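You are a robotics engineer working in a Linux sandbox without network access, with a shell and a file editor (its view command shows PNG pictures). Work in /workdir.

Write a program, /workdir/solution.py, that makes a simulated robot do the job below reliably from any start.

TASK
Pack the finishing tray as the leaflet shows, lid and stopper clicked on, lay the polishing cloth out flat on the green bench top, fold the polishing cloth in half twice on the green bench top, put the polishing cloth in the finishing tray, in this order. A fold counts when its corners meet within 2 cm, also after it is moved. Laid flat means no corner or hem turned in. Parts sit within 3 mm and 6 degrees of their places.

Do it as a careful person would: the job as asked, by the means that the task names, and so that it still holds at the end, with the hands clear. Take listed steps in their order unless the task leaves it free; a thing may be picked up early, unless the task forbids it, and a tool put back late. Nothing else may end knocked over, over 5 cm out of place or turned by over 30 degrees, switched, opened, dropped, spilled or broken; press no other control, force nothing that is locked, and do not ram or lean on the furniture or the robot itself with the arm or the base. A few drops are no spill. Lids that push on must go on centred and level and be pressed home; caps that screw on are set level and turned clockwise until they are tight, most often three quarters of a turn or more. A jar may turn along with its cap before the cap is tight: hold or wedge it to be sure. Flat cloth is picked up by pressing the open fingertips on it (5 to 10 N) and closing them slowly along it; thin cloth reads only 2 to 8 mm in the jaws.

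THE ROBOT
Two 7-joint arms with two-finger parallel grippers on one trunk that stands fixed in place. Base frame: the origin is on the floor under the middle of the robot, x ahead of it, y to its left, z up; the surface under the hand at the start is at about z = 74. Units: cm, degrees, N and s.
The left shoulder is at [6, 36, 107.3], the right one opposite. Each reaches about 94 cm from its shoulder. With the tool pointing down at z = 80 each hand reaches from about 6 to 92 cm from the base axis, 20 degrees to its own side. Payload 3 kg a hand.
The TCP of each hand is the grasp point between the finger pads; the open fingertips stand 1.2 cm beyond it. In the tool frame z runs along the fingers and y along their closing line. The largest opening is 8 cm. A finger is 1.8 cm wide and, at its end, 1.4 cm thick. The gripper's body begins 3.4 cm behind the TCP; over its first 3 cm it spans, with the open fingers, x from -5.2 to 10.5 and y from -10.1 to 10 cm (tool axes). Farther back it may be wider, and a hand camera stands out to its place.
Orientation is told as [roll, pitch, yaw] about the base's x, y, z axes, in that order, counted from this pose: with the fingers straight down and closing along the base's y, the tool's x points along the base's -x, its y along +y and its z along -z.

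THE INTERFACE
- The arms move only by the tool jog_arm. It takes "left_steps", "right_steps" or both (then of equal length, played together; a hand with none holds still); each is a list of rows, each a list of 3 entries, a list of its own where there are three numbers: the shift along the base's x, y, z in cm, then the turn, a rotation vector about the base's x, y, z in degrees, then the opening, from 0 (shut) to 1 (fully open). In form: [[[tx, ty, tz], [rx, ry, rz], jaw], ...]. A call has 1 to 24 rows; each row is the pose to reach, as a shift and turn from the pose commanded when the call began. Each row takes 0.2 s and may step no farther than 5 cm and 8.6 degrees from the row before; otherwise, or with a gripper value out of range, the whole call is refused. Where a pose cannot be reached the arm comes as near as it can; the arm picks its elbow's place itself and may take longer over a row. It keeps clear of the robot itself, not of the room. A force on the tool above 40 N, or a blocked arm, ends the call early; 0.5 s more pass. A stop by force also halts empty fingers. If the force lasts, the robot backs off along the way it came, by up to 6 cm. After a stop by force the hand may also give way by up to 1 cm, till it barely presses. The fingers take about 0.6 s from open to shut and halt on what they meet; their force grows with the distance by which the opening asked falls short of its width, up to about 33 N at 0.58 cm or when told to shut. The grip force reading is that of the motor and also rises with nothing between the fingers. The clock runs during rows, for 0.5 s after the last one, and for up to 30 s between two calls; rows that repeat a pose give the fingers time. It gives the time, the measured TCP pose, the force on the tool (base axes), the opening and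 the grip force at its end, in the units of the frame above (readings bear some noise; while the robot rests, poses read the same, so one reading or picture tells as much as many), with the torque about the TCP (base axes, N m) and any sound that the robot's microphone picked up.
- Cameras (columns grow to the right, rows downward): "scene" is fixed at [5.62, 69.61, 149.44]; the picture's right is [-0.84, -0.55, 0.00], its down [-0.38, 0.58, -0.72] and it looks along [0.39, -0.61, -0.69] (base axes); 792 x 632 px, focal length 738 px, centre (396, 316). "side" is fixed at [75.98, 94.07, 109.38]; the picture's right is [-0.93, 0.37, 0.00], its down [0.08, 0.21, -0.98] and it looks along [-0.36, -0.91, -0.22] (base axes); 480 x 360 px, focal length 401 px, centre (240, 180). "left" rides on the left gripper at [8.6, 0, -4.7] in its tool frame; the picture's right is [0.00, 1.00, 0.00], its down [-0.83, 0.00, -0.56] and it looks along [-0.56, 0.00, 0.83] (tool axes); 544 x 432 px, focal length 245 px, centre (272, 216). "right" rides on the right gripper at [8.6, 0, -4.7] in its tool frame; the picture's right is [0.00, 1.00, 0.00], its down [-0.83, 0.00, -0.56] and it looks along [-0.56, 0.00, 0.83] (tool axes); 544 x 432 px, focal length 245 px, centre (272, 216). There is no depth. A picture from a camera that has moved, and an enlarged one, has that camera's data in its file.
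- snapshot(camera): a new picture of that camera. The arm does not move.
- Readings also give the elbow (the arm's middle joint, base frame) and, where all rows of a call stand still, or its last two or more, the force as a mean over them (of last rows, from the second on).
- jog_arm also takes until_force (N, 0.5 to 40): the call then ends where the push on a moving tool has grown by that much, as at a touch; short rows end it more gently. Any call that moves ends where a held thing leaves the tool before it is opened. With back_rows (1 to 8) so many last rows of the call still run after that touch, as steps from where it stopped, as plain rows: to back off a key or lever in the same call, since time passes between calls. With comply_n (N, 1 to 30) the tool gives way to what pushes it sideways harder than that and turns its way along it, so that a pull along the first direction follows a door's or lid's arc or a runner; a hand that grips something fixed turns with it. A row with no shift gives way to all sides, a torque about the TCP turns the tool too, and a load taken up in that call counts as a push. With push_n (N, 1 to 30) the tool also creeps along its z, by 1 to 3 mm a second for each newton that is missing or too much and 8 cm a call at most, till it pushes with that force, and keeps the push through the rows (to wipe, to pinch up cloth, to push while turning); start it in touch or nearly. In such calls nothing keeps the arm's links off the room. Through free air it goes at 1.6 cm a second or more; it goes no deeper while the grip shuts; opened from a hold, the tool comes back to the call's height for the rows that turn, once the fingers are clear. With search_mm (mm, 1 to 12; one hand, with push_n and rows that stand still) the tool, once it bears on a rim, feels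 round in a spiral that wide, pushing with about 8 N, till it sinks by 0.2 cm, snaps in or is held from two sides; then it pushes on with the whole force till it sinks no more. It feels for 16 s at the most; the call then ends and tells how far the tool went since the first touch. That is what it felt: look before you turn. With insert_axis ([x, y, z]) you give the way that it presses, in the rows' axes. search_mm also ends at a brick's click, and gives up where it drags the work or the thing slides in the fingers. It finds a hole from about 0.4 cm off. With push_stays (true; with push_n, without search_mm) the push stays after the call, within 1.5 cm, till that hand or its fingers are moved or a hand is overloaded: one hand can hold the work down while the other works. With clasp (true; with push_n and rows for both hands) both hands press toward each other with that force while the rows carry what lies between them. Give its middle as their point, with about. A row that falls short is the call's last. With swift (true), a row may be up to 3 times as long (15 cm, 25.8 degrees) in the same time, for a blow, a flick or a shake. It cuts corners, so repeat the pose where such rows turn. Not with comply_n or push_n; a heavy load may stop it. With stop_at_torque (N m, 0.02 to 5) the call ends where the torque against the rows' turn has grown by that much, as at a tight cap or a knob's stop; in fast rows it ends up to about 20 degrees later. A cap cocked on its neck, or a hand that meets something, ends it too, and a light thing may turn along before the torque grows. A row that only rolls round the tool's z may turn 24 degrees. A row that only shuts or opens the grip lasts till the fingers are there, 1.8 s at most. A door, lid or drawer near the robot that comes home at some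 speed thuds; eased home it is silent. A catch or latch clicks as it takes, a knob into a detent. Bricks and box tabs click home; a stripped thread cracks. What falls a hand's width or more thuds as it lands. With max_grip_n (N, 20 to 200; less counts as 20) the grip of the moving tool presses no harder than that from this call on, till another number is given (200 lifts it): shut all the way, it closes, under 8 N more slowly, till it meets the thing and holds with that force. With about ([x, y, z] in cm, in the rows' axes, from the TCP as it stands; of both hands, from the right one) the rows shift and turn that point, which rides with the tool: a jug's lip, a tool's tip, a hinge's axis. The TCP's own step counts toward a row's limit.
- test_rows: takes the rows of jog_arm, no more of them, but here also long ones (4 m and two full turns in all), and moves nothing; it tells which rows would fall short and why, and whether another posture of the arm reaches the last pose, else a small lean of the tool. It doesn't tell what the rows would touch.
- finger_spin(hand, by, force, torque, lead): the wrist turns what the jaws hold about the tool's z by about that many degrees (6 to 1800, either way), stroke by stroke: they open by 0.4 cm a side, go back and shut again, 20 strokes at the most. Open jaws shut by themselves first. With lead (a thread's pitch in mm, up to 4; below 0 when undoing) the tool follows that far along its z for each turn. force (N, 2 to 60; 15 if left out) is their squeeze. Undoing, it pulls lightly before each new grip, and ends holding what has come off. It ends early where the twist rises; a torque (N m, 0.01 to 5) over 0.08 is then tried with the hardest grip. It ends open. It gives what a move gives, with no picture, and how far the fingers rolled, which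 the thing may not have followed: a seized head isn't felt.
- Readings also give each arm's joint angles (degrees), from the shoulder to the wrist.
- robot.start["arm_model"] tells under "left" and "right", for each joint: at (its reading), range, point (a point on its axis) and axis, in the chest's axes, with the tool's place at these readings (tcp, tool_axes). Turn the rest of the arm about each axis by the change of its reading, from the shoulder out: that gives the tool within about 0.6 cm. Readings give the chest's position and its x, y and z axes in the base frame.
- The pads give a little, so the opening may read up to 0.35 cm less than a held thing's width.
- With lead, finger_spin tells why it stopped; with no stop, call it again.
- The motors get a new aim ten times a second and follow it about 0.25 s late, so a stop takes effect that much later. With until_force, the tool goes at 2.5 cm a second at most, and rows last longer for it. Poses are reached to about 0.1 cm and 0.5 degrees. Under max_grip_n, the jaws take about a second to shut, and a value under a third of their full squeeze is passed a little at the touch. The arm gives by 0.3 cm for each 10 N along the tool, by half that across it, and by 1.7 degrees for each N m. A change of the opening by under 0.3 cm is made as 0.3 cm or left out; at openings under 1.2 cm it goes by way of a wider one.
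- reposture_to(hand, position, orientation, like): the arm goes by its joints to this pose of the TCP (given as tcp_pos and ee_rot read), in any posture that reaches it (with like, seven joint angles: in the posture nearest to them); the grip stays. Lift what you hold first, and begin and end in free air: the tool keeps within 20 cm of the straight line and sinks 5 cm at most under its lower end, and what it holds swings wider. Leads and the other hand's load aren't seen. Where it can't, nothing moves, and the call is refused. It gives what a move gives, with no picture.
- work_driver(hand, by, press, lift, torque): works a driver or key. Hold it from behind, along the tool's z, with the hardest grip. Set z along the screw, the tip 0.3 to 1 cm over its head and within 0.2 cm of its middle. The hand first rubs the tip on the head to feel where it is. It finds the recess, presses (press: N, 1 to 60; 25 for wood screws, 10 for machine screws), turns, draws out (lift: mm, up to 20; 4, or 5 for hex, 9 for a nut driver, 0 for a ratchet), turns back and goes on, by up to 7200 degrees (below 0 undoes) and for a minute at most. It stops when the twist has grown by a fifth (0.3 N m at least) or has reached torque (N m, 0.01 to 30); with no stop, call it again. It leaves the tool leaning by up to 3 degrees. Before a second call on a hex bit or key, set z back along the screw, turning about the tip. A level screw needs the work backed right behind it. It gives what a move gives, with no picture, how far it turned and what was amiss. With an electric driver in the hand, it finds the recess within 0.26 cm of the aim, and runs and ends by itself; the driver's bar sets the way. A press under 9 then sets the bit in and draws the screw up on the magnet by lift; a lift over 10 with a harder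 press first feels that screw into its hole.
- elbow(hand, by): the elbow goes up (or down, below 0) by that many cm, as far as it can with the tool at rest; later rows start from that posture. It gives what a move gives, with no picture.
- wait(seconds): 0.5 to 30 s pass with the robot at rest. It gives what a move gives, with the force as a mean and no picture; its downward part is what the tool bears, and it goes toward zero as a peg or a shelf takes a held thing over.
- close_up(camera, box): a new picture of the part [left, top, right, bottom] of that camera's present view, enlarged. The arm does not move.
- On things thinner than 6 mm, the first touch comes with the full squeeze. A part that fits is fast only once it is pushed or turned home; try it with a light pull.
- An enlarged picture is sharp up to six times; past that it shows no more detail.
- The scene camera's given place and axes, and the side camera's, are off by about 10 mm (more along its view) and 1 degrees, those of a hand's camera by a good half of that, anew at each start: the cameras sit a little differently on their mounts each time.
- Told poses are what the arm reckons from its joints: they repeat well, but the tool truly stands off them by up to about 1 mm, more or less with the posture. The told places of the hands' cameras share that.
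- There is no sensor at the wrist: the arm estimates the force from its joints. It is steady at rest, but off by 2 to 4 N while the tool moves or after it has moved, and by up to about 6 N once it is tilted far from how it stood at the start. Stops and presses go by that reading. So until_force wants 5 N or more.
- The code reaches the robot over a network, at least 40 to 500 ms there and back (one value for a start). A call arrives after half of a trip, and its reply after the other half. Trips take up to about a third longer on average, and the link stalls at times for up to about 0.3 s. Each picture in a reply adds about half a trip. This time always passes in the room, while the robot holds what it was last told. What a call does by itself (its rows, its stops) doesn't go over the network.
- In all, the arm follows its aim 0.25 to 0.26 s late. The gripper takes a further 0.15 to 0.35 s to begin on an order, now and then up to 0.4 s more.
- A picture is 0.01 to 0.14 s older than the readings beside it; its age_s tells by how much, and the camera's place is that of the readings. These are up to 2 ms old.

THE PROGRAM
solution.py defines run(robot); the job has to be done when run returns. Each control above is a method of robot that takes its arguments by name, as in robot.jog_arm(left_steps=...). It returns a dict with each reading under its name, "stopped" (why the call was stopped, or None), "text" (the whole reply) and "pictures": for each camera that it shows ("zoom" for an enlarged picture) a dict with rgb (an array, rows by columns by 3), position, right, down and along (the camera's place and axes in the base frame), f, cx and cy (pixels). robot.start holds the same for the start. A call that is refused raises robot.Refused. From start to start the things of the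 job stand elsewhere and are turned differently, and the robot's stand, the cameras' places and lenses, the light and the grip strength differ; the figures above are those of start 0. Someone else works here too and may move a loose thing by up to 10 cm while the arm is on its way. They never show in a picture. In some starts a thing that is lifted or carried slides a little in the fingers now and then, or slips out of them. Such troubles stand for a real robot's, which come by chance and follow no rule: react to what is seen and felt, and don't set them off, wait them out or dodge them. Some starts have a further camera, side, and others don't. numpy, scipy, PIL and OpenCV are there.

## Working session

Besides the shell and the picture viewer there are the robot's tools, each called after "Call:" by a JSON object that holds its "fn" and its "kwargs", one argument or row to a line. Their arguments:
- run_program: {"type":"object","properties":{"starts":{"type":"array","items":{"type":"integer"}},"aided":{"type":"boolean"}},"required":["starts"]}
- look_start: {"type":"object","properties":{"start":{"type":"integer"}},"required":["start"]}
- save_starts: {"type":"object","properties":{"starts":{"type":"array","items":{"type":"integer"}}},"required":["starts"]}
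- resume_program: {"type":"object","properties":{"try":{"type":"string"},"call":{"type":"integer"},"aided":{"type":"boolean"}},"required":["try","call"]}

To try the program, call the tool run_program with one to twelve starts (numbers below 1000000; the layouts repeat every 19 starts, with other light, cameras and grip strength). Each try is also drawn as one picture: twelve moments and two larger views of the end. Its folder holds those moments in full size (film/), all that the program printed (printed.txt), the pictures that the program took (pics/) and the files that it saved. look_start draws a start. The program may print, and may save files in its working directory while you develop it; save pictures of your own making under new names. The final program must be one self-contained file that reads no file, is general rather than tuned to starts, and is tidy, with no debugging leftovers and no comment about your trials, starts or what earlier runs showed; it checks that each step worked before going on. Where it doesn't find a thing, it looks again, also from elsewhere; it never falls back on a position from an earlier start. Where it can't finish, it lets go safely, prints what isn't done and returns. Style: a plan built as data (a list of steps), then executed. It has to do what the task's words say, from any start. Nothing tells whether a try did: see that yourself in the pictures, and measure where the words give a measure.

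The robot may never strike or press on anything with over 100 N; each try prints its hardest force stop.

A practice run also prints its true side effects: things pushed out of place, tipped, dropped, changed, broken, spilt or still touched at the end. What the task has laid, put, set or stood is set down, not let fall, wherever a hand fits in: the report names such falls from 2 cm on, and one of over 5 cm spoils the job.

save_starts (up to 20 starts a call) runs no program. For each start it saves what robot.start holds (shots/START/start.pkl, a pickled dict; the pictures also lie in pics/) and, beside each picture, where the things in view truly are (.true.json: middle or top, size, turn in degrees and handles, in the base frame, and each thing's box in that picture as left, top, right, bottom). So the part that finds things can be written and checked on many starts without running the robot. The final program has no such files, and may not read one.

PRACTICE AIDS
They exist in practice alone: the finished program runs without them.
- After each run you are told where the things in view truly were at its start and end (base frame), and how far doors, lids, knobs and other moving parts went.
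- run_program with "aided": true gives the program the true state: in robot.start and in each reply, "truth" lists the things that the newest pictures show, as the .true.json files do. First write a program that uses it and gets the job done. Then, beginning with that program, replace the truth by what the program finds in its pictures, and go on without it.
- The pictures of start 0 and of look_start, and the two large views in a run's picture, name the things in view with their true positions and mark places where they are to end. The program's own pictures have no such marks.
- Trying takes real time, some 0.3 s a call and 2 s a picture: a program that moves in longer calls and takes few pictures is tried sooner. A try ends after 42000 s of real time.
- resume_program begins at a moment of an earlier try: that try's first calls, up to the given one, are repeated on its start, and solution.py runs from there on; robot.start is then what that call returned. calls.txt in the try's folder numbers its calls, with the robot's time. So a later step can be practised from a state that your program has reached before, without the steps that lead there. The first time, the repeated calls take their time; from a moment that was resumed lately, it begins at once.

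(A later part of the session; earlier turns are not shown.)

View /workdir/v/a.png

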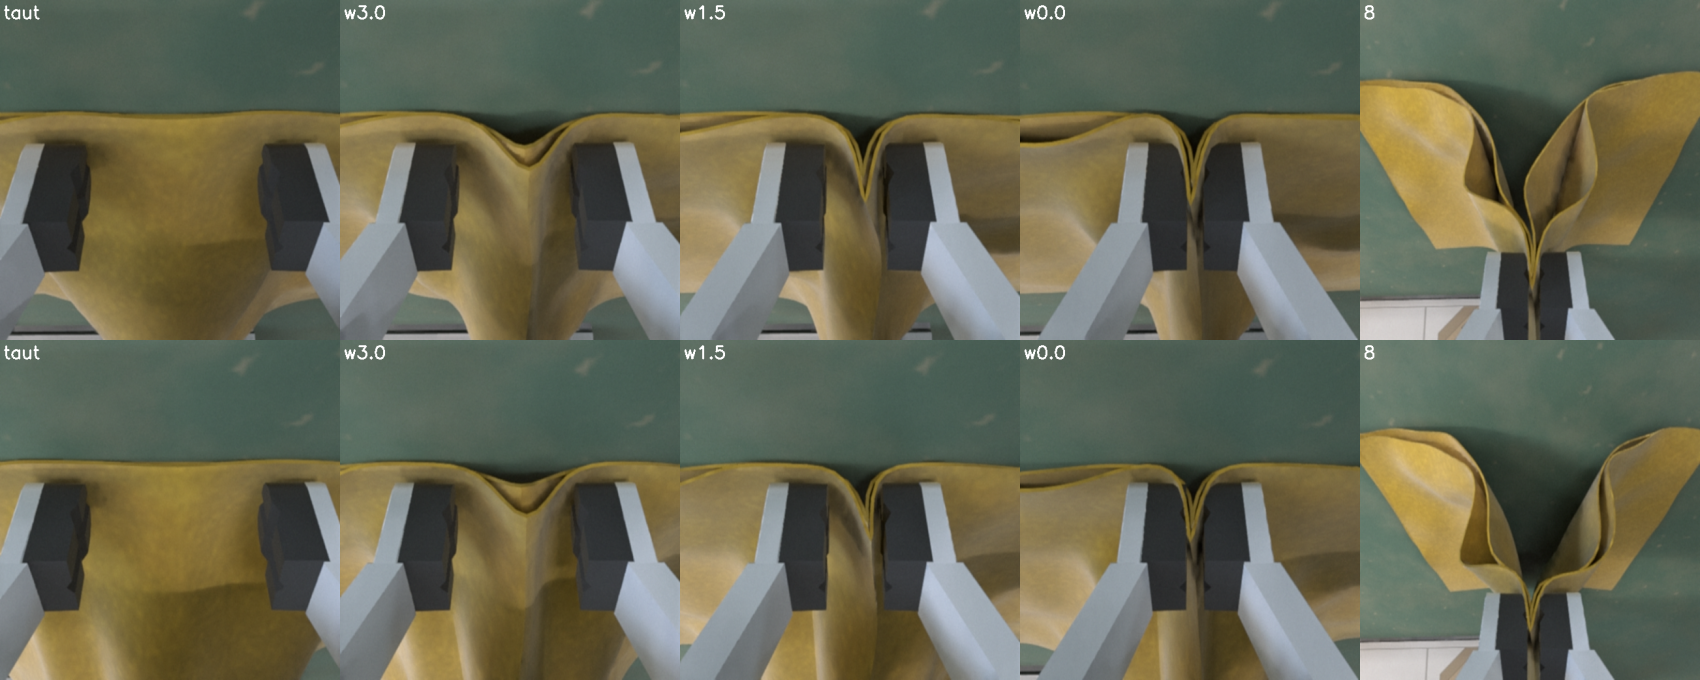

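```bash
cd /workdir && wc -l src/*.py && cat src/i_fold.py
```

```text
    75 src/a_head.py
   201 src/b_rig.py
   101 src/c_see.py
   320 src/d_parts.py
   249 src/e_bench.py
   386 src/f_pack.py
   211 src/g_sheet.py
   423 src/h_cloth.py
   172 src/i_fold.py
    59 src/j_plan.py
  2197 total


# ---------------------------------------------------------------- folding and stowing the cloth

DRAG = 27.0
SPINE_OPENING = 4.6
SPINE_DEPTH = 3.0


@dataclass(frozen=True, eq=False)
class Fold:
    """The corners between which the crease runs, the way it is carried, how it is pinched, and the size that results.

    The second fold is pinched from a wide opening, which gives the lower layer room to rise with the upper one.
    """
    sides: tuple
    way: np.ndarray
    opening: float
    force: float
    insets: dict
    pitches: tuple
    size: tuple


FIRST_FOLD = Fold(([2, 3], [0, 1]), AHEAD[:2], 4.3, 5.5, {"left": 1.3, "right": 1.3}, (-10, 0, 8, 15, 23, 30, 40), (16.8, 33.6))
SECOND_FOLD = Fold(([1, 2], [0, 3]), -LEFTWARD[:2], 7.2, 6.0, {"left": 1.3, "right": 1.4}, (-12, -16, -20), (16.8, 16.6))


def roomy_y(x, distance):
    """The y at which the right hand, at this x, is that far from its shoulder."""
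    return SHOULDER["right"][1] + np.sqrt(max(distance ** 2 - (x - SHOULDER["right"][0]) ** 2, 0.0))


class Folder(ClothHands):
    """Folds the flat cloth along lifted creases and draws it into the tray."""

    def __init__(self, site):
        super().__init__(site)
        self.tolerance = 0.8

    def check_size(self, size, fold, allowance=0.0):
        """Corners that do not meet make the folded cloth larger by half their distance."""
        excess = size - fold.size
        log("size", size.round(2), "excess", excess.round(2))
        if excess.max() > self.tolerance + allowance or excess.min() < -1.2:
            self.tolerance = min(self.tolerance + 0.1, 1.1)
            raise Trouble("the cloth's corners do not meet")

    def straddles(self, hand, middle, line, fold):
        """Pinches across the crease, where that meets the cloth's edge."""
        outward = SIDE[hand] * line
        spot = self.outline.rim(middle, outward) - fold.insets[hand] * outward
        for pitch in fold.pitches:
            axes = tool(bearing(-outward), pitch)
            position = fingertips_at(spot, axes)
            yield Pinch(abs(pitch) / 30 + max(0.0, ROOMY - stretch(hand, position, axes)) ** 2, position, axes, fold.opening)

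    def landing(self, fold):
        """Where the crease is to come down, so that the hands have room for the step after."""
        if fold is FIRST_FOLD:
            return np.array([self.back - 13.2, max(roomy_y(self.back - 27, 48.0), self.site.tray.foot[1] + 34)])
        bay = self.site.tray.point(CLOTH_BAY)
        return np.array([bay[0], max(roomy_y(bay[0], 44.0), bay[1] + 26)])

    def fold(self, fold):
        """Pinch up a ridge along the middle, lift it, and lay both halves down behind it."""
        rig, quad = self.rig, self.outline.quad()
        ends = [quad[side].mean(0) for side in fold.sides]
        line, landing, pole = unit(ends[0] - ends[1]), self.landing(fold), at(across(fold.way), 0)
        pinches = best_pair(*(self.straddles(h, np.mean(ends, 0), line, fold) for h in HANDS))
        if not pinches or not self.pinch(pinches, fold.force, together=True):
            raise Trouble("the crease could not be pinched up")
        centre = np.mean([pinch.position for pinch in pinches.values()], 0)
        spin = turn(UP, wrap(bearing(fold.way) + 90 - bearing(line), 180))

        def path(*profile):
            legs = {h: [] for h in HANDS}
            for (h, pinch), (short, height, opening) in product(pinches.items(), profile):
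                middle = np.maximum(landing - short * fold.way, [NEAREST_X, -np.inf])
                position = at(middle, pinch.position[2] + height) + spin @ at(pinch.position - centre, 0)
                axes = turn(pole, self.lean(h, position, spin @ pinch.axes, pole)) @ spin @ pinch.axes
                legs[h].append((position, axes, opening / FULL_OPEN))
            return legs

        hang, free = (CLOTH_SIDE - fold.opening) / 2, fold.opening / 2 + 1
        lifted = path((DRAG, hang + 2, 0))
        rig.follow({h: [(pinches[h].position + UP * (hang - 2), None, None)] + lifted[h] for h in HANDS}, step=2.0)
        rig.call("wait", seconds=1.0)
        rel(rig, "hang")
        rig.follow(path((DRAG - 2, hang + 0.5, 0), (DRAG - 12, hang - 3.5, 0), (DRAG - 18, hang / 2 - 1, 0),
                        (2, 1.2, 0), (0, 0.6, 0)), step=1.6)
        rig.follow(path(*[(-opening / 2, 0.6, opening) for opening in np.minimum(np.arange(0.75, free + 2.5, 0.75), free)]))
        rig.follow(path((-free / 2, 9, free)), step=1.5)
        self.where = landing - 7 * fold.way
        tag("fold")
        self.check_size(extent(self.look().edge), fold)

    def in_tray(self):
        """Look down into the tray; points of the cloth in and round its bay."""
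        site = self.site
        view, bay = site.view_tray(), site.tray.point(CLOTH_BAY, BAY_FLOOR + 0.8)
        grid = Grid(bay[:2] - 20, bay[:2] + 20, 0.125)
        points = grid.points(bay[2])
        cloth = (view.sample(cloth_pixels(view)[0], points) > 0.5) & (site.ground(points)[..., 2] < bay[2])
        keep(self.rig, view, bay, "tray")
        return grid.world(np.argwhere(largest(ndimage.binary_opening(cloth, np.ones((5, 5))))))

    def spine_pinch(self, pitch):
        """A pinch whose inner finger stays on the folded cloth while the outer one sweeps all its layers up."""
        corners = self.outline.quad()[:2]
        outward = across(unit(corners[0] - corners[1]))
        axes = turn(at(across(outward), 0), 3.0) @ tool(bearing(outward) + 90, pitch)
        spot = self.outline.rim(self.outline.centre - 0.7 * AHEAD[:2], outward) - (SPINE_DEPTH - SPINE_OPENING / 2) * outward
        position = at(fingertips_at(spot, axes), BENCH_Z + 0.05 + finger_drop(axes, SPINE_OPENING))
        return Pinch(0.0, position, axes, SPINE_OPENING, drift=-0.465 * at(outward, 0))

    def stow(self):
        """Draw the folded cloth by its spine over the rim and into the tray's bay."""
        rig, site = self.rig, self.site
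        self.in_tray()
        bay, inward = site.tray.point(CLOTH_BAY, BAY_FLOOR), -site.tray.axes[:, 1]
        profile = [bay + along * inward + UP * height for along, height in ((-16, 4.5), (-4, 4.0), (3, 2.5), (6, 0.8))]
        pitch = next((p for p in (0, 5, 10, 15) if all(stretch("right", point + UP * TIP, tool(0, p)) > NEAREST + 0.5
                                                       for point in profile)), 20)
        for _ in range(3):
            site.park("left")
            if self.pinch({"right": self.spine_pinch(pitch)}):
                break
            self.release(["right"])
            self.check_size(extent(self.look().edge), SECOND_FOLD)
        else:
            raise Trouble("the folded cloth could not be pinched up")
        axes = tool(site.tray.yaw, pitch)
        rel(rig, "swept")
        rig.follow({"right": [(point + UP * tip_height(axes), axes, None) for point in profile]}, step=1.5)
        end = rig.pos("right")
        rig.follow({"right": [(end + inward * opening / 2, None, opening / FULL_OPEN) for opening in (1, 2, 3, 3, 3)]
                    + [(end + 1.5 * inward + UP * 6, None, None)]}, step=1.5)
        cloth = self.in_tray()
        if not len(cloth) or not site.in_bay(cloth, -0.5).all():
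            raise Trouble("the cloth is not inside the tray's bay")
        self.check_size(extent(cloth), SECOND_FOLD, 0.8)

    def retrieve(self, cloth):
        """Pinch the cloth up out of the tray and set it down on the bench."""
        rig, site = self.rig, self.site
        spot = cloth[np.argmin(np.linalg.norm(cloth - cloth.mean(0), axis=1))]
        axes = tool(0, self.lean("right", at(spot, 86.0), tool()))
        if not self.pinch({"right": Pinch(0.0, fingertips_at(spot, axes) + UP * BAY_FLOOR, axes, SPINE_OPENING)}):
            raise Trouble("the cloth could not be taken out of the tray")
        high, low = at(self.middle + [8, -14], HANG_Z), at(self.middle + [0, 8], BENCH_Z + 4)
        rig.follow({"right": [(at([high[0], spot[1] + 6], 100), tool(), None), (high, None, None), (low, None, None)]}, step=2.5)
        self.release(["right"])
        self.where = self.middle

    def lay_flat(self):
        """Spread the cloth on the bench, wherever an earlier step has left it."""
        if self.outline is not None:
            cloth = self.in_tray()
            cloth = cloth[self.site.in_bay(cloth, 5.5)]
            if len(cloth) > 500:
                self.retrieve(cloth)
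        self.spread()

    def let_go(self):
        """After a failed step, lower what the hands still hold of the cloth, and open them."""
        rig, hands = self.rig, [h for h in HANDS if self.holds(h)]
        if hands:
            rig.follow({h: [(np.minimum(rig.pos(h), self.site.ground(rig.pos(h)) + UP * 5), None, None)] for h in hands},
                       step=1.0, until_force=10.0)
            self.release(hands)
        self.site.lift_hands()
```

```bash
cd /workdir && cat src/h_cloth.py
```

```text
# ---------------------------------------------------------------- handling the cloth

PINCH_OPENING = 4.2
EAR_OPENING = 3.6
PINCH_FORCE = 7.0
FINGER_STEP = 0.34
LEAST_FORCE = 3.2
ROOMY = 35.0
HANG_Z = 117.0
NEAREST_X = 16.0
LEAN_BACK = 15.0
ROUNDS = 30


@dataclass
class Pinch:
    """A pose for the open fingertips on the cloth, and how far inside the hem that is."""
    cost: float
    position: np.ndarray
    axes: np.ndarray
    opening: float = PINCH_OPENING
    inside: float = 0.0
    drift: np.ndarray = 0.0


@dataclass
class Lift:
    """Pinches for both hands on one hem; once that is swung square, the hands lay it away (1) or toward (-1) the robot."""
    cost: float
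    pinches: dict
    spin: float
    way: int


def fingertips_at(xy, axes):
    """The TCP's position when the fingertips rest on the cloth at this point."""
    return at(xy - TIP * axes[:2, 2], BENCH_Z + 0.1 + tip_height(axes))


def finger_drop(axes, opening):
    """How far the TCP stands above the lower of the opened fingers."""
    return tip_height(axes) + (opening / 2 + 1.4) * abs(axes[2, 1])


def best_pair(left, right):
    """The cheapest two of these pinches that the hands can make at once, as {hand: pinch}; empty if there are none."""
    for a, b in sorted(product(left, right), key=lambda pair: pair[0].cost + pair[1].cost):
        if arms_apart((a.position, a.axes), (b.position, b.axes)):
            return {"left": a, "right": b}
    return {}


class ClothHands:
    """Looking at the cloth, pinching it up and laying it down."""

    def __init__(self, site):
        self.site, self.rig = site, site.rig
        self.where = self.outline = None
        self.tare, self.missed = {}, []

    @property
    def front(self):
        return self.site.bench[0][0]

    @property
    def lane(self):
        return max(0.0, self.site.tray.foot[1] + 38)

    @property
    def back(self):
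        leaflet = self.site.leaflet
        return np.interp([self.lane - 18, self.lane + 18], leaflet[:, 1], leaflet[:, 0]).min()

    @property
    def middle(self):
        """Where the cloth is laid out: between the bench's edge and the leaflet, and not too near the shoulders."""
        return np.array([max((self.front + self.back) / 2, min(38.5, self.back - 18)), self.lane])

    def look(self):
        """Measure the cloth from four pictures."""
        site = self.site
        if self.where is None:
            self.where = site.heap[:, :2].mean(0) if len(site.heap) else self.middle
            site.heap = np.zeros((0, 3))
        x, y = min(self.where[0], 56.0), float(np.clip(self.where[1], -8, 14))
        views = [view for back, z, pitch in ((0, 119, 21), (18, 117, -2)) for view in site.views_from(
            {h: eye_pose([max(x - back, 22), y + 18 * SIDE[h], z], 0, pitch) for h in HANDS})]
        self.outline = Outline(views, site)
        self.where = self.outline.centre
        note(self.rig, views, self.outline)
        return self.outline

    def poses_at(self, hand, xy, yaws, opening, margin=0.8):
        """The ways in which the hand can set its fingertips down here with one of these yaws."""
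        obstacles, found = self.site.obstacles(), []
        obstacles = obstacles[np.linalg.norm(obstacles[:, :2] - xy, axis=1) < 35]
        for yaw in yaws:
            for pitch in (0, 15, -15, 30):
                axes = tool(yaw, pitch)
                position = fingertips_at(xy, axes)
                cramped = max(0.0, ROOMY - stretch(hand, position, axes))
                if (cramped < 6.0 and reachable(hand, position, axes)
                        and (not len(obstacles) or clearance(obstacles, position, axes, opening) > margin)):
                    cost = abs(pitch) / 30 + abs(twist(hand, position, axes) + 10) / 150 + cramped / 2
                    found.append(Pinch(cost, position, axes, opening))
        return found

    def pinches(self, hand, anchor, inward, margin=0.1):
        """Pinches near this anchor that have both fingertips that far inside the cloth, best first."""
        outline, target, found = self.outline, anchor.point, []
        offsets = Grid((-8, -8), (8, 8), 0.2).points(0)[..., :2].reshape(-1, 2)
        offsets = offsets[outline.depth(target + offsets @ [inward, across(inward)]) > 0.8 + margin]
        centres = target + offsets @ [inward, across(inward)]
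        again = any(np.linalg.norm(target - xy) < 7 for xy in self.missed)
        opening, overlap = PINCH_OPENING + 0.8 * again, 0.8 if anchor.corner > 0.7 and not again and margin < 1 else 1.5
        spans = np.array([[x, side * y] for side in (1, -1) for x in (-0.9, 0.9) for y in (0.8, opening / 2, opening / 2 + overlap)])
        shunned = sum(2.0 * (np.linalg.norm(centres - xy, axis=1) < 1.5) for xy in self.missed)
        for yaw in bearing(inward) + np.arange(-67.5, 91, 22.5):
            prints = centres[:, None] + spans @ [heading(yaw), heading(yaw + 90)]
            cost = (np.abs(offsets) @ [0.6, 0.35] + 1.2 * np.maximum(outline.height(prints).max(1) - LOW, 0)
                    + shunned + 100 * ((outline.depth(prints) < margin) | ~self.site.open_bench(prints)).any(1))
            if cost.min(initial=100) < 100:
                best = int(np.argmin(cost))
                inside = offsets[best, 0] + opening / 2 * abs(heading(yaw + 90) @ inward)
                found += [Pinch(pose.cost + cost[best], pose.position, pose.axes, opening, inside)
                          for pose in self.poses_at(hand, centres[best], (yaw, yaw + 180), opening)]
        return sorted(found, key=lambda pinch: pinch.cost)

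    def lean(self, hand, position, axes, line=LEFTWARD, wish=0.0):
        """The angle nearest to the wish at which the tool can lean about this line, for the arm's reach and the leaflet's sake."""
        backdrop = self.site.backdrop()
        return next((a for a in sorted(np.arange(-45, 46, 7.5), key=lambda a: abs(a - wish - 0.1))
                     if NEAREST + 1.0 < stretch(hand, position, turn(line, a) @ axes) < FARTHEST
                     and clearance(backdrop, position, turn(line, a) @ axes, PINCH_OPENING) > 0.8), wish)

    def lifts(self, first, second, top_only):
        """The best way to lift the cloth by two anchors for each way of sharing them between the hands.

        Fingertips that keep off the edge take the top layer only, which opens a doubled cloth.
        """
        outline, span = self.outline, np.linalg.norm(second.point - first.point)
        if (outline.centre - first.point) @ across(second.point - first.point) < 0:
            first, second = second, first
        inward, promise = across(unit(second.point - first.point)), outline.promise(first, second)
        for way, ends in ((-1, (first, second)), (1, (second, first))):
            spin = wrap(90 - bearing(ends[0].point - ends[1].point))
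            if abs(spin) > 115:
                continue
            options = {h: [] for h in HANDS}
            for h, end in zip(HANDS, ends):
                for pinch in self.pinches(h, end, inward, 1.5 if top_only and end.angle > 65 else 0.1):
                    yaw = yaw_of(h, pinch.axes) + spin
                    if -185 < SIDE[h] * yaw < 50 and len(options[h]) < 24:
                        pinch.cost += abs(wrap(yaw + 90, 180)) / (10 if promise > 0.8 else 60)
                        options[h].append(pinch)
            pinches = best_pair(*options.values())
            if pinches:
                cost = sum(pinch.cost for pinch in pinches.values()) + abs(spin) / 90 - 40 * promise
                yield Lift(cost - 2 * way * (outline.openness > 0.8), pinches, spin, way)

    def best_lift(self, top_only):
        outline, best = self.outline, None
        pairs = [pair for pair in combinations(outline.anchors(), 2) if np.linalg.norm(pair[0].point - pair[1].point) > 12.5]
        for pair in sorted(pairs, key=lambda pair: -outline.promise(*pair))[:12]:
            if best is not None and 4 - 40 * outline.promise(*pair) > best.cost:
                break
            best = min(filter(None, [best, *self.lifts(*pair, top_only)]), key=lambda lift: lift.cost, default=None)
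        return best

    def take_tare(self):
        self.tare = {h: float(np.clip(self.rig.force(h)[2], -2.5, 2.5)) for h in HANDS}

    def touch(self, pinches):
        """Set the fingertips down on the cloth; whether they got to their places."""
        rig, legs = self.rig, {}
        mark(rig, pinches)
        for h, pinch in pinches.items():
            wide, jaw = at(pinch.position[:2] + [-3, 6 * SIDE[h] * (len(pinches) - 1)], 101.0), pinch.opening / FULL_OPEN
            legs[h] = [((rig.pos(h) + wide) / 2, between(h, rig.axes(h), pinch.axes, 0.5), jaw), (wide, pinch.axes, jaw),
                       (at(pinch.position, 85.0), pinch.axes, jaw)]
        rig.follow(legs)
        rig.raise_elbows()
        rig.follow({h: [(pinch.position + UP * 1.5, pinch.axes, None)] for h, pinch in pinches.items()}, step=1.5)
        if any(np.linalg.norm(rig.pos(h) - pinch.position - UP * 1.5) > 0.7 for h, pinch in pinches.items()):
            return False
        self.take_tare()
        for h, pinch in pinches.items():
            felt = rig.move(h, pinch.position + UP * 0.05, pinch.axes, step=0.3, until_force=6.0)["stopped"]
            if not felt and np.linalg.norm(rig.pos(h) - pinch.position) > 0.6:
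                return False
        return True

    def press(self, strokes, force=PINCH_FORCE):
        """Keep the fingertips pressed down through {hand: [(shift, opening), ...]}; a tightly folded arm presses less."""
        rig, tare = self.rig, max(self.tare[h] for h in strokes)
        gentle = min(np.interp(stretch(h, rig.pos(h), rig.axes(h)), (31.5, 34, 38), (LEAST_FORCE, 6.0, 14.0)) + self.tare[h]
                     for h in strokes)
        return rig.follow({h: [(rig.pos(h) + shift + 0.02 * (k % 2) * rig.axes(h)[:, 0], None, width / FULL_OPEN)
                               for k, (shift, width) in enumerate(stroke[:1] * 3 + stroke)]
                           for h, stroke in strokes.items()}, push_n=max(min(force + tare, gentle), LEAST_FORCE + tare, 1.0))

    def rise(self, height, hands=HANDS):
        self.rig.follow({h: [(self.rig.pos(h) + UP * height, None, None)] for h in hands}, step=1.5)

    def gather(self, pinches, force):
        """Close the pressed fingertips along the cloth, going on more gently after a stop by force."""
        rig = self.rig
        for _ in range(4):
            widths = {h: rig.width(h) for h in pinches}
            shut = np.r_[0, np.linspace(0, 1, int(max(widths.values()) / FINGER_STEP) + 1), 1, 1, 1]
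            stopped = self.press({h: [(before * width * pinches[h].drift, (1 - now) * width) for before, now in zip(shut, shut[1:])]
                                  for h, width in widths.items()}, force)["stopped"]
            if not stopped:
                break
            if "force" in stopped:
                force = max(force / 2, LEAST_FORCE)

    def pinch(self, pinches, force=PINCH_FORCE, together=False):
        """Pinch the cloth up; whether every hand holds it."""
        rig = self.rig
        if self.touch(pinches):
            for group in [pinches] if together else [{h: pinches[h]} for h in pinches]:
                self.gather(group, force)
            log("pinch", *["%s stretch %.0f tare %.1f z %.2f w %.2f" % (h, stretch(h, rig.pos(h), rig.axes(h)), self.tare[h], rig.pos(h)[2] - pinches[h].position[2], rig.width(h)) for h in pinches])
            rig.follow({h: [(rig.pos(h) + UP * 2.5, None, 0.0)] for h in pinches}, step=1.5)
            log("pinched", *[rig.width(h) for h in pinches])
        missed = [pinch.position[:2] for h, pinch in pinches.items() if not self.holds(h)]
        self.missed = missed and self.missed + missed
        return not missed

    def holds(self, hand):
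        return 0.08 < self.rig.width(hand) < 1.8

    def release(self, hands=HANDS, opening=PINCH_OPENING):
        """Open the hands just over the bench, and lift them."""
        rig, jaw = self.rig, opening / FULL_OPEN
        low = {h: at(rig.pos(h), max(rig.pos(h)[2], BENCH_Z + 0.6 + finger_drop(rig.axes(h), opening))) for h in hands}
        rig.follow({h: [(low[h], None, jaw / 2), (None, None, jaw), (None, None, jaw), (None, None, jaw),
                        (low[h] + UP * 8, None, None)] for h in hands}, step=2.0)

    def trail(self):
        """Lift the cloth by a corner or tip and draw it far along the bench, so that its lowest corner trails."""
        rig, site, outline = self.rig, self.site, self.outline
        for anchor in sorted(outline.anchors(), key=lambda anchor: anchor.angle - 100 * (anchor.corner + anchor.hem)):
            options = self.pinches("left", anchor, anchor.inward)
            if options:
                break
        else:
            raise Trouble("no edge of the cloth is within reach")
        site.park("right")
        if not self.pinch({"left": options[0]}):
            return self.release(["left"])
        x = float(np.clip(self.back - 18, 39, 52))
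        end = np.array([x, min(site.bench[1][1] - 6, 40.0), BENCH_Z + 2.5])
        start, axes = np.array([x, max(site.tray.foot[1] + 20, end[1] - 58), 119.0]), tool(-90, -35)
        while stretch("left", start, axes) > FARTHEST - 2:
            start[1] += 1.0
        here = rig.pos("left")
        rig.follow({"left": [(at((here + [x, here[1], 0]) / 2, 100), None, None),
                             (np.array([x, min(here[1], 15), 121]), between("left", rig.axes("left"), tool(-90), 0.5), None),
                             (start, axes, None), (start + [0, 12, -7], None, None),
                             (end + [0, -8, 2], tool(-90), None), (end, None, None)]}, step=3.5)
        self.release(["left"])
        self.where = end[:2] - [0, 22]

    def hang(self, lift):
        """Lift the hem, swing it square and pull it taut; the distance between the hands."""
        rig = self.rig
        held = {h: rig.pos(h) for h in HANDS}
        centre, gap = (held["left"] + held["right"]) / 2, np.linalg.norm(held["left"] - held["right"])
        top = at(self.middle, HANG_Z)
        rig.follow({h: [(at((centre + top) / 2 + turn(UP, lift.spin / 2) @ (held[h] - centre), 100),
                         turn(UP, lift.spin / 2) @ rig.axes(h), None),
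                        (top + [0, SIDE[h] * gap / 2, 0], turn(UP, lift.spin) @ rig.axes(h), None)] for h in HANDS}, step=2.5)
        rig.raise_elbows()
        for _ in range(3):
            taut = rig.follow({h: [(rig.pos(h) + [0, np.clip(21 - gap / 2, 0.5, 5.5) * SIDE[h], 0], None, None)] for h in HANDS},
                              step=0.25, until_force=5.0)["stopped"]
            gap = np.linalg.norm(rig.pos("left") - rig.pos("right"))
            if taut or gap > 41 or not all(map(self.holds, HANDS)):
                break
        rel(rig, "hang gap %.1f" % gap, picture=True)
        return gap - 0.3

    def lay(self, lift, gap):
        """Lower the hanging cloth while drawing it along, so that it comes down from its lower hem on.

        On the way out, the bench's edge strokes open what is turned under.
        """
        rig, way = self.rig, lift.way
        square = gap > 27 and all(abs(rig.axes(h)[0, 1]) > 0.9 for h in HANDS) and (way > 0 or self.front > 26)
        length = CLOTH_SIDE - np.mean([pinch.inside for pinch in lift.pinches.values()])
        start = max(self.front - 4, NEAREST_X) if way > 0 else self.back - 1
        end = self.middle[0] + way * (min(length, 28.5) - CLOTH_SIDE / 2 - 3.0 - square)
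        sags = ((0, 6), (5, 10), (12, 15), (18, 18)) if way > 0 else ((0, -1), (3, 2), (10, 7), (17, 14.5))
        profile = [(start - way, HANG_Z - BENCH_Z - TIP, 0), *[(start + way * run, length - sag, 0) for run, sag in sags],
                   (end - 6 * way, 6.5, LEAN_BACK), (end, 2.5, LEAN_BACK), (end - 0.7 * way, 1.0, LEAN_BACK),
                   (end - 0.7 * way, 0.5, LEAN_BACK)]
        paths = {h: [] for h in HANDS}
        for h, (x, height, lean) in product(HANDS, profile):
            upright = tool(yaw_of(h, rig.axes(h))) if gap > 22 else rig.axes(h)
            position = np.array([x, self.middle[1] + SIDE[h] * gap / 2, BENCH_Z + TIP + height])
            axes = turn(LEFTWARD, self.lean(h, position, upright, wish=-way * lean * (gap > 22))) @ upright
            paths[h].append((position + UP * (finger_drop(axes, 0.3) - TIP), axes, None))
        rig.follow({h: paths[h][:1] for h in HANDS}, step=2.5)
        rig.call("wait", seconds=1.0)
        rig.follow({h: paths[h][1:-2] for h in HANDS}, step=2.0)
        rig.follow({h: paths[h][-2:] for h in HANDS}, step=0.7)
        if square:
            self.draw_hem_out(way)
        else:
            self.slip_out()
        self.where = self.middle

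    def draw_hem_out(self, way):
        """Let go of the hem with the front fingers pressed on it, so that it cannot fall back or curl under."""
        rig, legs = self.rig, {}
        self.take_tare()
        for h in HANDS:
            axes = turn(LEFTWARD, 4.0 * way) @ tool(yaw_of(h, rig.axes(h)))
            legs[h] = [(fingertips_at((rig.pos(h) + TIP * rig.axes(h)[:, 2])[:2], axes) + UP * 0.15, axes, None)]
        rig.follow(legs, step=0.3, swing=5.0)
        pull = np.clip(self.back - 8.8 - max(rig.pos(h)[0] for h in HANDS), 0, 2.5)
        stroke = [(0.0, width) for width in np.linspace(0, 6.6, 12)] + [(run, 6.6) for run in np.linspace(0, pull, 8)]
        self.press({h: [(AHEAD * way * run + UP * 0.035 * width, width) for run, width in stroke] for h in HANDS}, 4.5)
        self.rise(8)

    def slip_out(self):
        """Open the hands a little and take them out sideways."""
        rig, jaw = self.rig, 2.0 / FULL_OPEN
        low = {h: rig.pos(h) + UP * abs(rig.axes(h)[2, 1]) for h in HANDS}
        rig.follow({h: [(low[h], None, jaw)] * 3 + [(low[h] + LEFTWARD * SIDE[h] * 3, None, jaw)] for h in HANDS}, step=1.0)
        self.release()

    def fingertips_on(self, hand, xy):
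        """The poses in which the shut fingers can press on this point."""
        return self.poses_at(hand, xy, (0, -90 * SIDE[hand], 180), 0.0) if self.site.open_bench(xy, 0.7) else []

    def smooth(self):
        """Press a fingertip on each corner of the slackest hem and draw them out; whether there was one to do."""
        quad, frame, out = self.outline.quad(), self.outline.frame(), self.outline.lying_out()
        centre = np.clip(frame.mean(0), self.middle - [0.5, 20], self.middle + [0.5, 20])
        spin = turn(UP, np.clip(bearing(frame[1] - frame[0]), -2, 2))[:2, :2]
        shifts = (centre + (CLOTH_SIDE / 2 + 0.3) * CORNERS @ spin.T - quad) * out[:, None]
        needs = (shifts * CORNERS).max(1)
        spots = np.where(out[:, None], quad - 1.5 * CORNERS, frame - 6.0 * CORNERS)
        for pair in sorted(([2, 1], [3, 0], [2, 3], [0, 1]), key=lambda pair: (sum(pair) != 3) - needs[pair].max()):
            pinches = best_pair(*(self.fingertips_on(h, spots[k]) for h, k in zip(HANDS, pair)))
            if needs[pair].max() > 0.8 and pinches:
                outward = CORNERS[pair].mean(0)
                strokes = shifts[pair] - np.outer(np.minimum(shifts[pair] @ outward, 0), outward)
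                log("smooth", pair, strokes.round(1).tolist())
                if self.touch(pinches):
                    self.press({h: [(share * at(stroke, 0), 0.0) for share in np.linspace(0, 1, 12)]
                                for h, stroke in zip(HANDS, strokes)}, LEAST_FORCE)
                self.rise(6)
                tag("smooth")
                return True
        return False

    def open_ear(self, k):
        """Brush this turned-in corner out and bend its crease the other way, while the other hand holds the cloth."""
        rig, frame, options = self.rig, self.outline.frame(), []
        outward = unit(frame[k] - frame.mean(0))
        for hand, held in product(HANDS, ((k + 1) % 4, k - 1)):
            yaws = bearing(outward) + np.add.outer((90, -90), (0, 15, -15, 30, -30)).ravel()
            poses = {hand: self.poses_at(hand, frame[k] - 2.8 * outward, yaws, EAR_OPENING, 0.2),
                     OTHER[hand]: self.fingertips_on(OTHER[hand], frame[held] - 5 * CORNERS[held])}
            for pose in poses[hand]:
                pose.cost += 3 * abs(pose.axes[2, 0]) + abs(pose.axes[:2, 0] @ outward)
                pose.position -= at(6 * outward, 0)
            options += [(hand, pinches) for pinches in [best_pair(poses["left"], poses["right"])] if pinches]
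        if not options:
            return
        hand, pinches = min(options, key=lambda option: sum(pinch.cost for pinch in option[1].values()))
        if self.touch(pinches):
            start = pinches[hand].position + UP * 0.15
            rig.follow({OTHER[hand]: [(None, None, None)] * 4}, push_n=LEAST_FORCE + 0.5, push_stays=True)
            rig.follow({hand: [(start, None, None), (start + at(6 * outward, 0), None, None)]}, step=0.6)
            self.press({hand: [(0.0, EAR_OPENING - less) for less in np.r_[np.linspace(0, 2, 6), np.linspace(2, 0, 6), 0, 0]]})
        self.rise(6)
        tag("ear %d" % k)

    def finish(self):
        """Smooth the cloth and open its ears, for as long as that promises to make it flat; whether it is."""
        opened = []
        for _ in range(7):
            if self.outline.is_flat() or not self.outline.is_open():
                break
            ears = np.flatnonzero(~self.outline.lying_out() & (self.outline.overhang < 0))
            if (len(ears) and self.outline.openness > 0.95) or not self.smooth():
                if not len(ears) or opened.count(ears[0]) > 1:
                    break
                self.open_ear(ears[0])
                opened.append(ears[0])
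            self.look()
        return self.outline.is_flat()

    def spread(self):
        """Work the cloth open, each time lifting it by the two points that promise most, until it lies flat."""
        widest, stalled = 0.0, 0
        for _ in range(ROUNDS):
            self.look()
            if self.finish():
                return
            outline = self.outline
            stalled = 0 if outline.openness > min(widest + 0.04, 0.75) else stalled + 1
            widest = max(widest, outline.openness)
            liftable = stalled < 4 and outline.centre[0] < self.back - 6
            lift = self.best_lift(stalled % 2 == 1 and not self.missed) if liftable else None
            if lift is None:
                tag("trail")
                widest = 0.0
                self.trail()
            elif self.pinch(lift.pinches):
                tag(("away" if lift.way > 0 else "toward") + " %.0f" % lift.cost)
                self.lay(lift, self.hang(lift))
            else:
                tag("miss")
                self.release()
        raise Trouble("the cloth does not lie flat")
```

```bash
cd /workdir && cat exp/e7.py && cat exp/c2.py && cat exp/f1.py && cat build.sh && cat src/j_plan.py
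```

```text
import dataclasses
def probe(ch, tag, h="right", r=6.5):
    rig = ch.rig
    im = rig.close_look(h, at(rig.pos(h), (rig.pos(h)[2] + 74) / 2), r).rgb
    im = cv2.resize(im, (521, 521)); cv2.putText(im, tag, (5, 28), 0, 0.9, (255, 255, 255), 2); shot(rig, im)
    t = truth(rig, "polishing cloth"); C = np.array(t["own_corners"])
    if not hasattr(ch, "C0"): ch.C0 = C
    d = C - ch.C0
    log("PROBE", tag, "w %.2f %.2f" % (rig.width("left"), rig.width("right")), "dy", d[:, 1].round(1), "dx", d[:, 0].round(1))
def stages(ch, heights=(1, 2.5, 4, 6), **k):
    fold = dataclasses.replace(SECOND_FOLD, **k)
    rig, quad = ch.rig, ch.outline.quad(); ch.C0 = np.array(truth(rig, "polishing cloth")["own_corners"])
    ends = [quad[side].mean(0) for side in fold.sides]; line = unit(ends[0] - ends[1])
    P = best_pair(*(ch.straddles(h, np.mean(ends, 0), line, fold) for h in HANDS))
    ch.touch(P); ch.gather(P, fold.force); probe(ch, "0")
    for z in heights:
        rig.follow({h: [(P[h].position + UP * z, None, 0.0)] for h in HANDS}, step=0.5); probe(ch, str(z))
    return P
def setup(ch, **k):
    fold = dataclasses.replace(SECOND_FOLD, **{**dict(pitches=(-12,), force=6.0, insets=dict(left=1.3, right=1.3)), **k})
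    rig, quad = ch.rig, ch.outline.quad(); ch.C0 = np.array(truth(rig, "polishing cloth")["own_corners"])
    ends = [quad[side].mean(0) for side in fold.sides]; line = unit(ends[0] - ends[1])
    P = best_pair(*(ch.straddles(h, np.mean(ends, 0), line, fold) for h in HANDS))
    ch.touch(P)
    return fold, P
def up(ch, P, z, w=None, n=1):
    ch.rig.follow({h: [(P[h].position + UP * z, None, None)] + [(None, None, None if w is None else w / FULL_OPEN)] * n for h in HANDS}, step=0.7)
def strokes(ch, less=2.0, again=4.6, **k):
    fold, P = setup(ch, **k)
    ch.press({h: [(0.0, fold.opening - l) for l in np.r_[np.linspace(0, less, 7), less, less]] for h in HANDS}, fold.force); probe(ch, "stroke")
    up(ch, P, 1.5, again, 3); probe(ch, "lifted")
    up(ch, P, 0.2); ch.gather(P, fold.force); probe(ch, "0")
    up(ch, P, 4); probe(ch, "4")
def regrip(ch, high=4.0, again=5.5, low=0.5, **k):
    fold, P = setup(ch, **k)
    ch.gather(P, fold.force); up(ch, P, high); probe(ch, "lifted")
    up(ch, P, high, again, 4); probe(ch, "open")
    up(ch, P, low); probe(ch, "low")
    ch.rig.follow({h: [(None, None, w / FULL_OPEN) for w in np.r_[np.linspace(again, 0, 12), 0, 0]] for h in HANDS}); probe(ch, "0")
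    up(ch, P, 4); probe(ch, "4")
def seed(ch, heights=(2, 4, 6), pull=0.0, back=None, **k):
    fold, P = setup(ch, **k); rig = ch.rig
    rig.move("right", P["right"].position + UP * 2.0)
    ch.gather({"left": P["left"]}, fold.force); probe(ch, "L0")
    for z in heights:
        rig.move("left", P["left"].position + UP * z - AHEAD * (z * z / 33 - pull * z / heights[-1]), step=0.5); probe(ch, "L%s" % z)
    if back is not None: rig.move("left", P["left"].position + UP * back + AHEAD * pull, step=0.5)
    for h in HANDS: P[h].position += AHEAD * pull
    rig.move("right", P["right"].position + UP * 0.1, step=0.3); probe(ch, "down")
    ch.gather({"right": P["right"]}, fold.force)
    up(ch, P, 5); probe(ch, "5")
def steps(ch, ws=(3.4, 2.4, 1.5, 0.8, 0), **k):
    fold, P = setup(ch, **k); rig = ch.rig; w0 = fold.opening
    for w in ws:
        rig.follow({h: [(rig.pos(h) + 0.02 * (i % 2) * rig.axes(h)[:, 0], None, x / FULL_OPEN) for i, x in enumerate(np.r_[w0, w0, np.linspace(w0, w, int((w0 - w) / 0.33) + 1), w, w])] for h in HANDS}, push_n=fold.force, push_stays=True)
        w0 = w; probe(ch, "w%.1f" % w, r=3.6); log("z", rig.pos("right") - P["right"].position, rig.force("right"))
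    up(ch, P, 3); probe(ch, "3", r=4.5)
def taut(ch, high=6, extra=0.0, ws=(3.0, 1.5, 0), **k):
    fold, P = setup(ch, **k); rig = ch.rig; h = "right"
    rig.follow({h: [(None, None, None)] * 4}, push_n=fold.force, push_stays=True)
    ch.gather({"left": P["left"]}, fold.force)
    span = P["left"].position - P["right"].position; L = np.linalg.norm(span) - 1.0
    rig.follow({"left": [(P["left"].position + UP * z + unit(span) * (np.sqrt((L + extra * z / high) ** 2 - z * z) - L), None, None) for z in np.linspace(0, high, 8)[1:]]}, step=0.7)
    probe(ch, "taut", r=3.6); log("z", rig.force("left"), rig.force("right")); w0 = fold.opening
    for w in ws:
        rig.follow({h: [(rig.pos(h) + 0.02 * (i % 2) * rig.axes(h)[:, 0], None, x / FULL_OPEN) for i, x in enumerate(np.r_[w0, w0, np.linspace(w0, w, int((w0 - w) / 0.33) + 1), w, w])]}, push_n=fold.force, push_stays=True)
        w0 = w; probe(ch, "w%.1f" % w, r=3.6)
    up(ch, P, 8); probe(ch, "8", r=6.5)
def run(robot):
    V = eval(open("/workdir/variants.txt").read()); folder, fn, v = V[variant() % len(V)]; log("variant", fn, v)
    rig, site, pk = resume(robot, folder)
    ch = Folder(site); ch.where = ch.middle; ch.look()
    try: globals()[fn](ch, **v)
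    except Trouble as e: log("TROUBLE", e)
import dataclasses
ROUNDS = 10
def run(robot):
    global FIRST_FOLD, SECOND_FOLD
    V = eval(open("/workdir/variants.txt").read()); folder, first, *v = V[variant() % len(V)]; log("variant", v)
    if v: FIRST_FOLD, SECOND_FOLD = dataclasses.replace(FIRST_FOLD, **v[0]), dataclasses.replace(SECOND_FOLD, **v[1]); globals().update(*v[2:])
    rig, site, pk = resume(robot, folder)
    plan = make_plan(site); ch = plan[6].let_go.__self__; ch.tolerance = 2.0
    for s in plan[6:]: s.tries = 1
    try:
        if first > 6: ch.where = ch.middle; ch.look()
        left = execute(robot, plan[first:])
        site.lift_hands(); print("undone", [s.goal for s in left])
    except Exception as e:
        print(traceback.format_exc()[-600:]); log("FAILED", repr(e))
ROUNDS = 8
def run(robot):
    rig = Rig(robot); rig.last_truth = robot.start.get("truth", [])
    site = Workplace(rig); plan = make_plan(site)
    for s in plan[6:]: s.tries = 2
    try:
        left = execute(robot, plan[:6]); save_site(site); log("PACKED", not left, rig.n)
        if not left: left = execute(robot, plan[6:])
        site.lift_hands(); print("undone", [s.goal for s in left])
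    except Exception as e:
        print(traceback.format_exc()[-600:]); log("FAILED", repr(e))
#!/bin/bash
# usage: build.sh [experiment file]   (no argument: the final program)
cd /workdir
if [ -n "$1" ]; then cat src/[a-y]_*.py exp/common.py "$1" > solution.py
else cat src/[a-y]_*.py | grep -vE '^ *(log|note|mark|rel|keep|in_hand|tag)\(' > solution.py; fi
python3 -m py_compile solution.py && wc -l solution.py


# ---------------------------------------------------------------- the plan

@dataclass
class Step:
    """An action that checks its own result, how to let go after it fails, and how many steps back the plan then resumes."""
    goal: str
    action: Callable
    let_go: Callable
    tries: int
    back: int = 0


def make_plan(site):
    packer, folder = Packer(site), Folder(site)
    return [
        Step("find the things on the bench", site.survey, site.lift_hands, 3),
        *[Step(f"pack the {part.name}", partial(packer.pack, part), packer.put_aside, 10) for part in PARTS],
        Step("lay the cloth out flat", folder.lay_flat, folder.let_go, 4),
        Step("fold the cloth in half", partial(folder.fold, FIRST_FOLD), folder.let_go, 6, back=1),
        Step("fold the cloth in half again", partial(folder.fold, SECOND_FOLD), folder.let_go, 6, back=2),
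        Step("put the cloth in the tray", folder.stow, folder.let_go, 4, back=3),
    ]


def attempt(robot, goal, action):
    """Carry the action out; whether it worked."""
    try:
        action()
    except (Trouble, robot.Refused) as trouble:
        print(f"Could not {goal}: {trouble}")
        log("TROUBLE", goal, trouble)
        return False
    log("DONE", goal)
    return True


def execute(robot, plan):
    """Work through the plan; the steps that remain undone."""
    index = 0
    while index < len(plan):
        step = plan[index]
        if attempt(robot, step.goal, step.action):
            index += 1
            continue
        attempt(robot, "let go", step.let_go)
        step.tries -= 1
        if not step.tries:
            break
        index -= step.back
    return plan[index:]


def run(robot):
    site = Workplace(Rig(robot))
    undone = execute(robot, make_plan(site))
    attempt(robot, "take the hands clear", site.lift_hands)
    print("Not done: " + ", ".join(step.goal for step in undone) if undone else "The job is done.")
```

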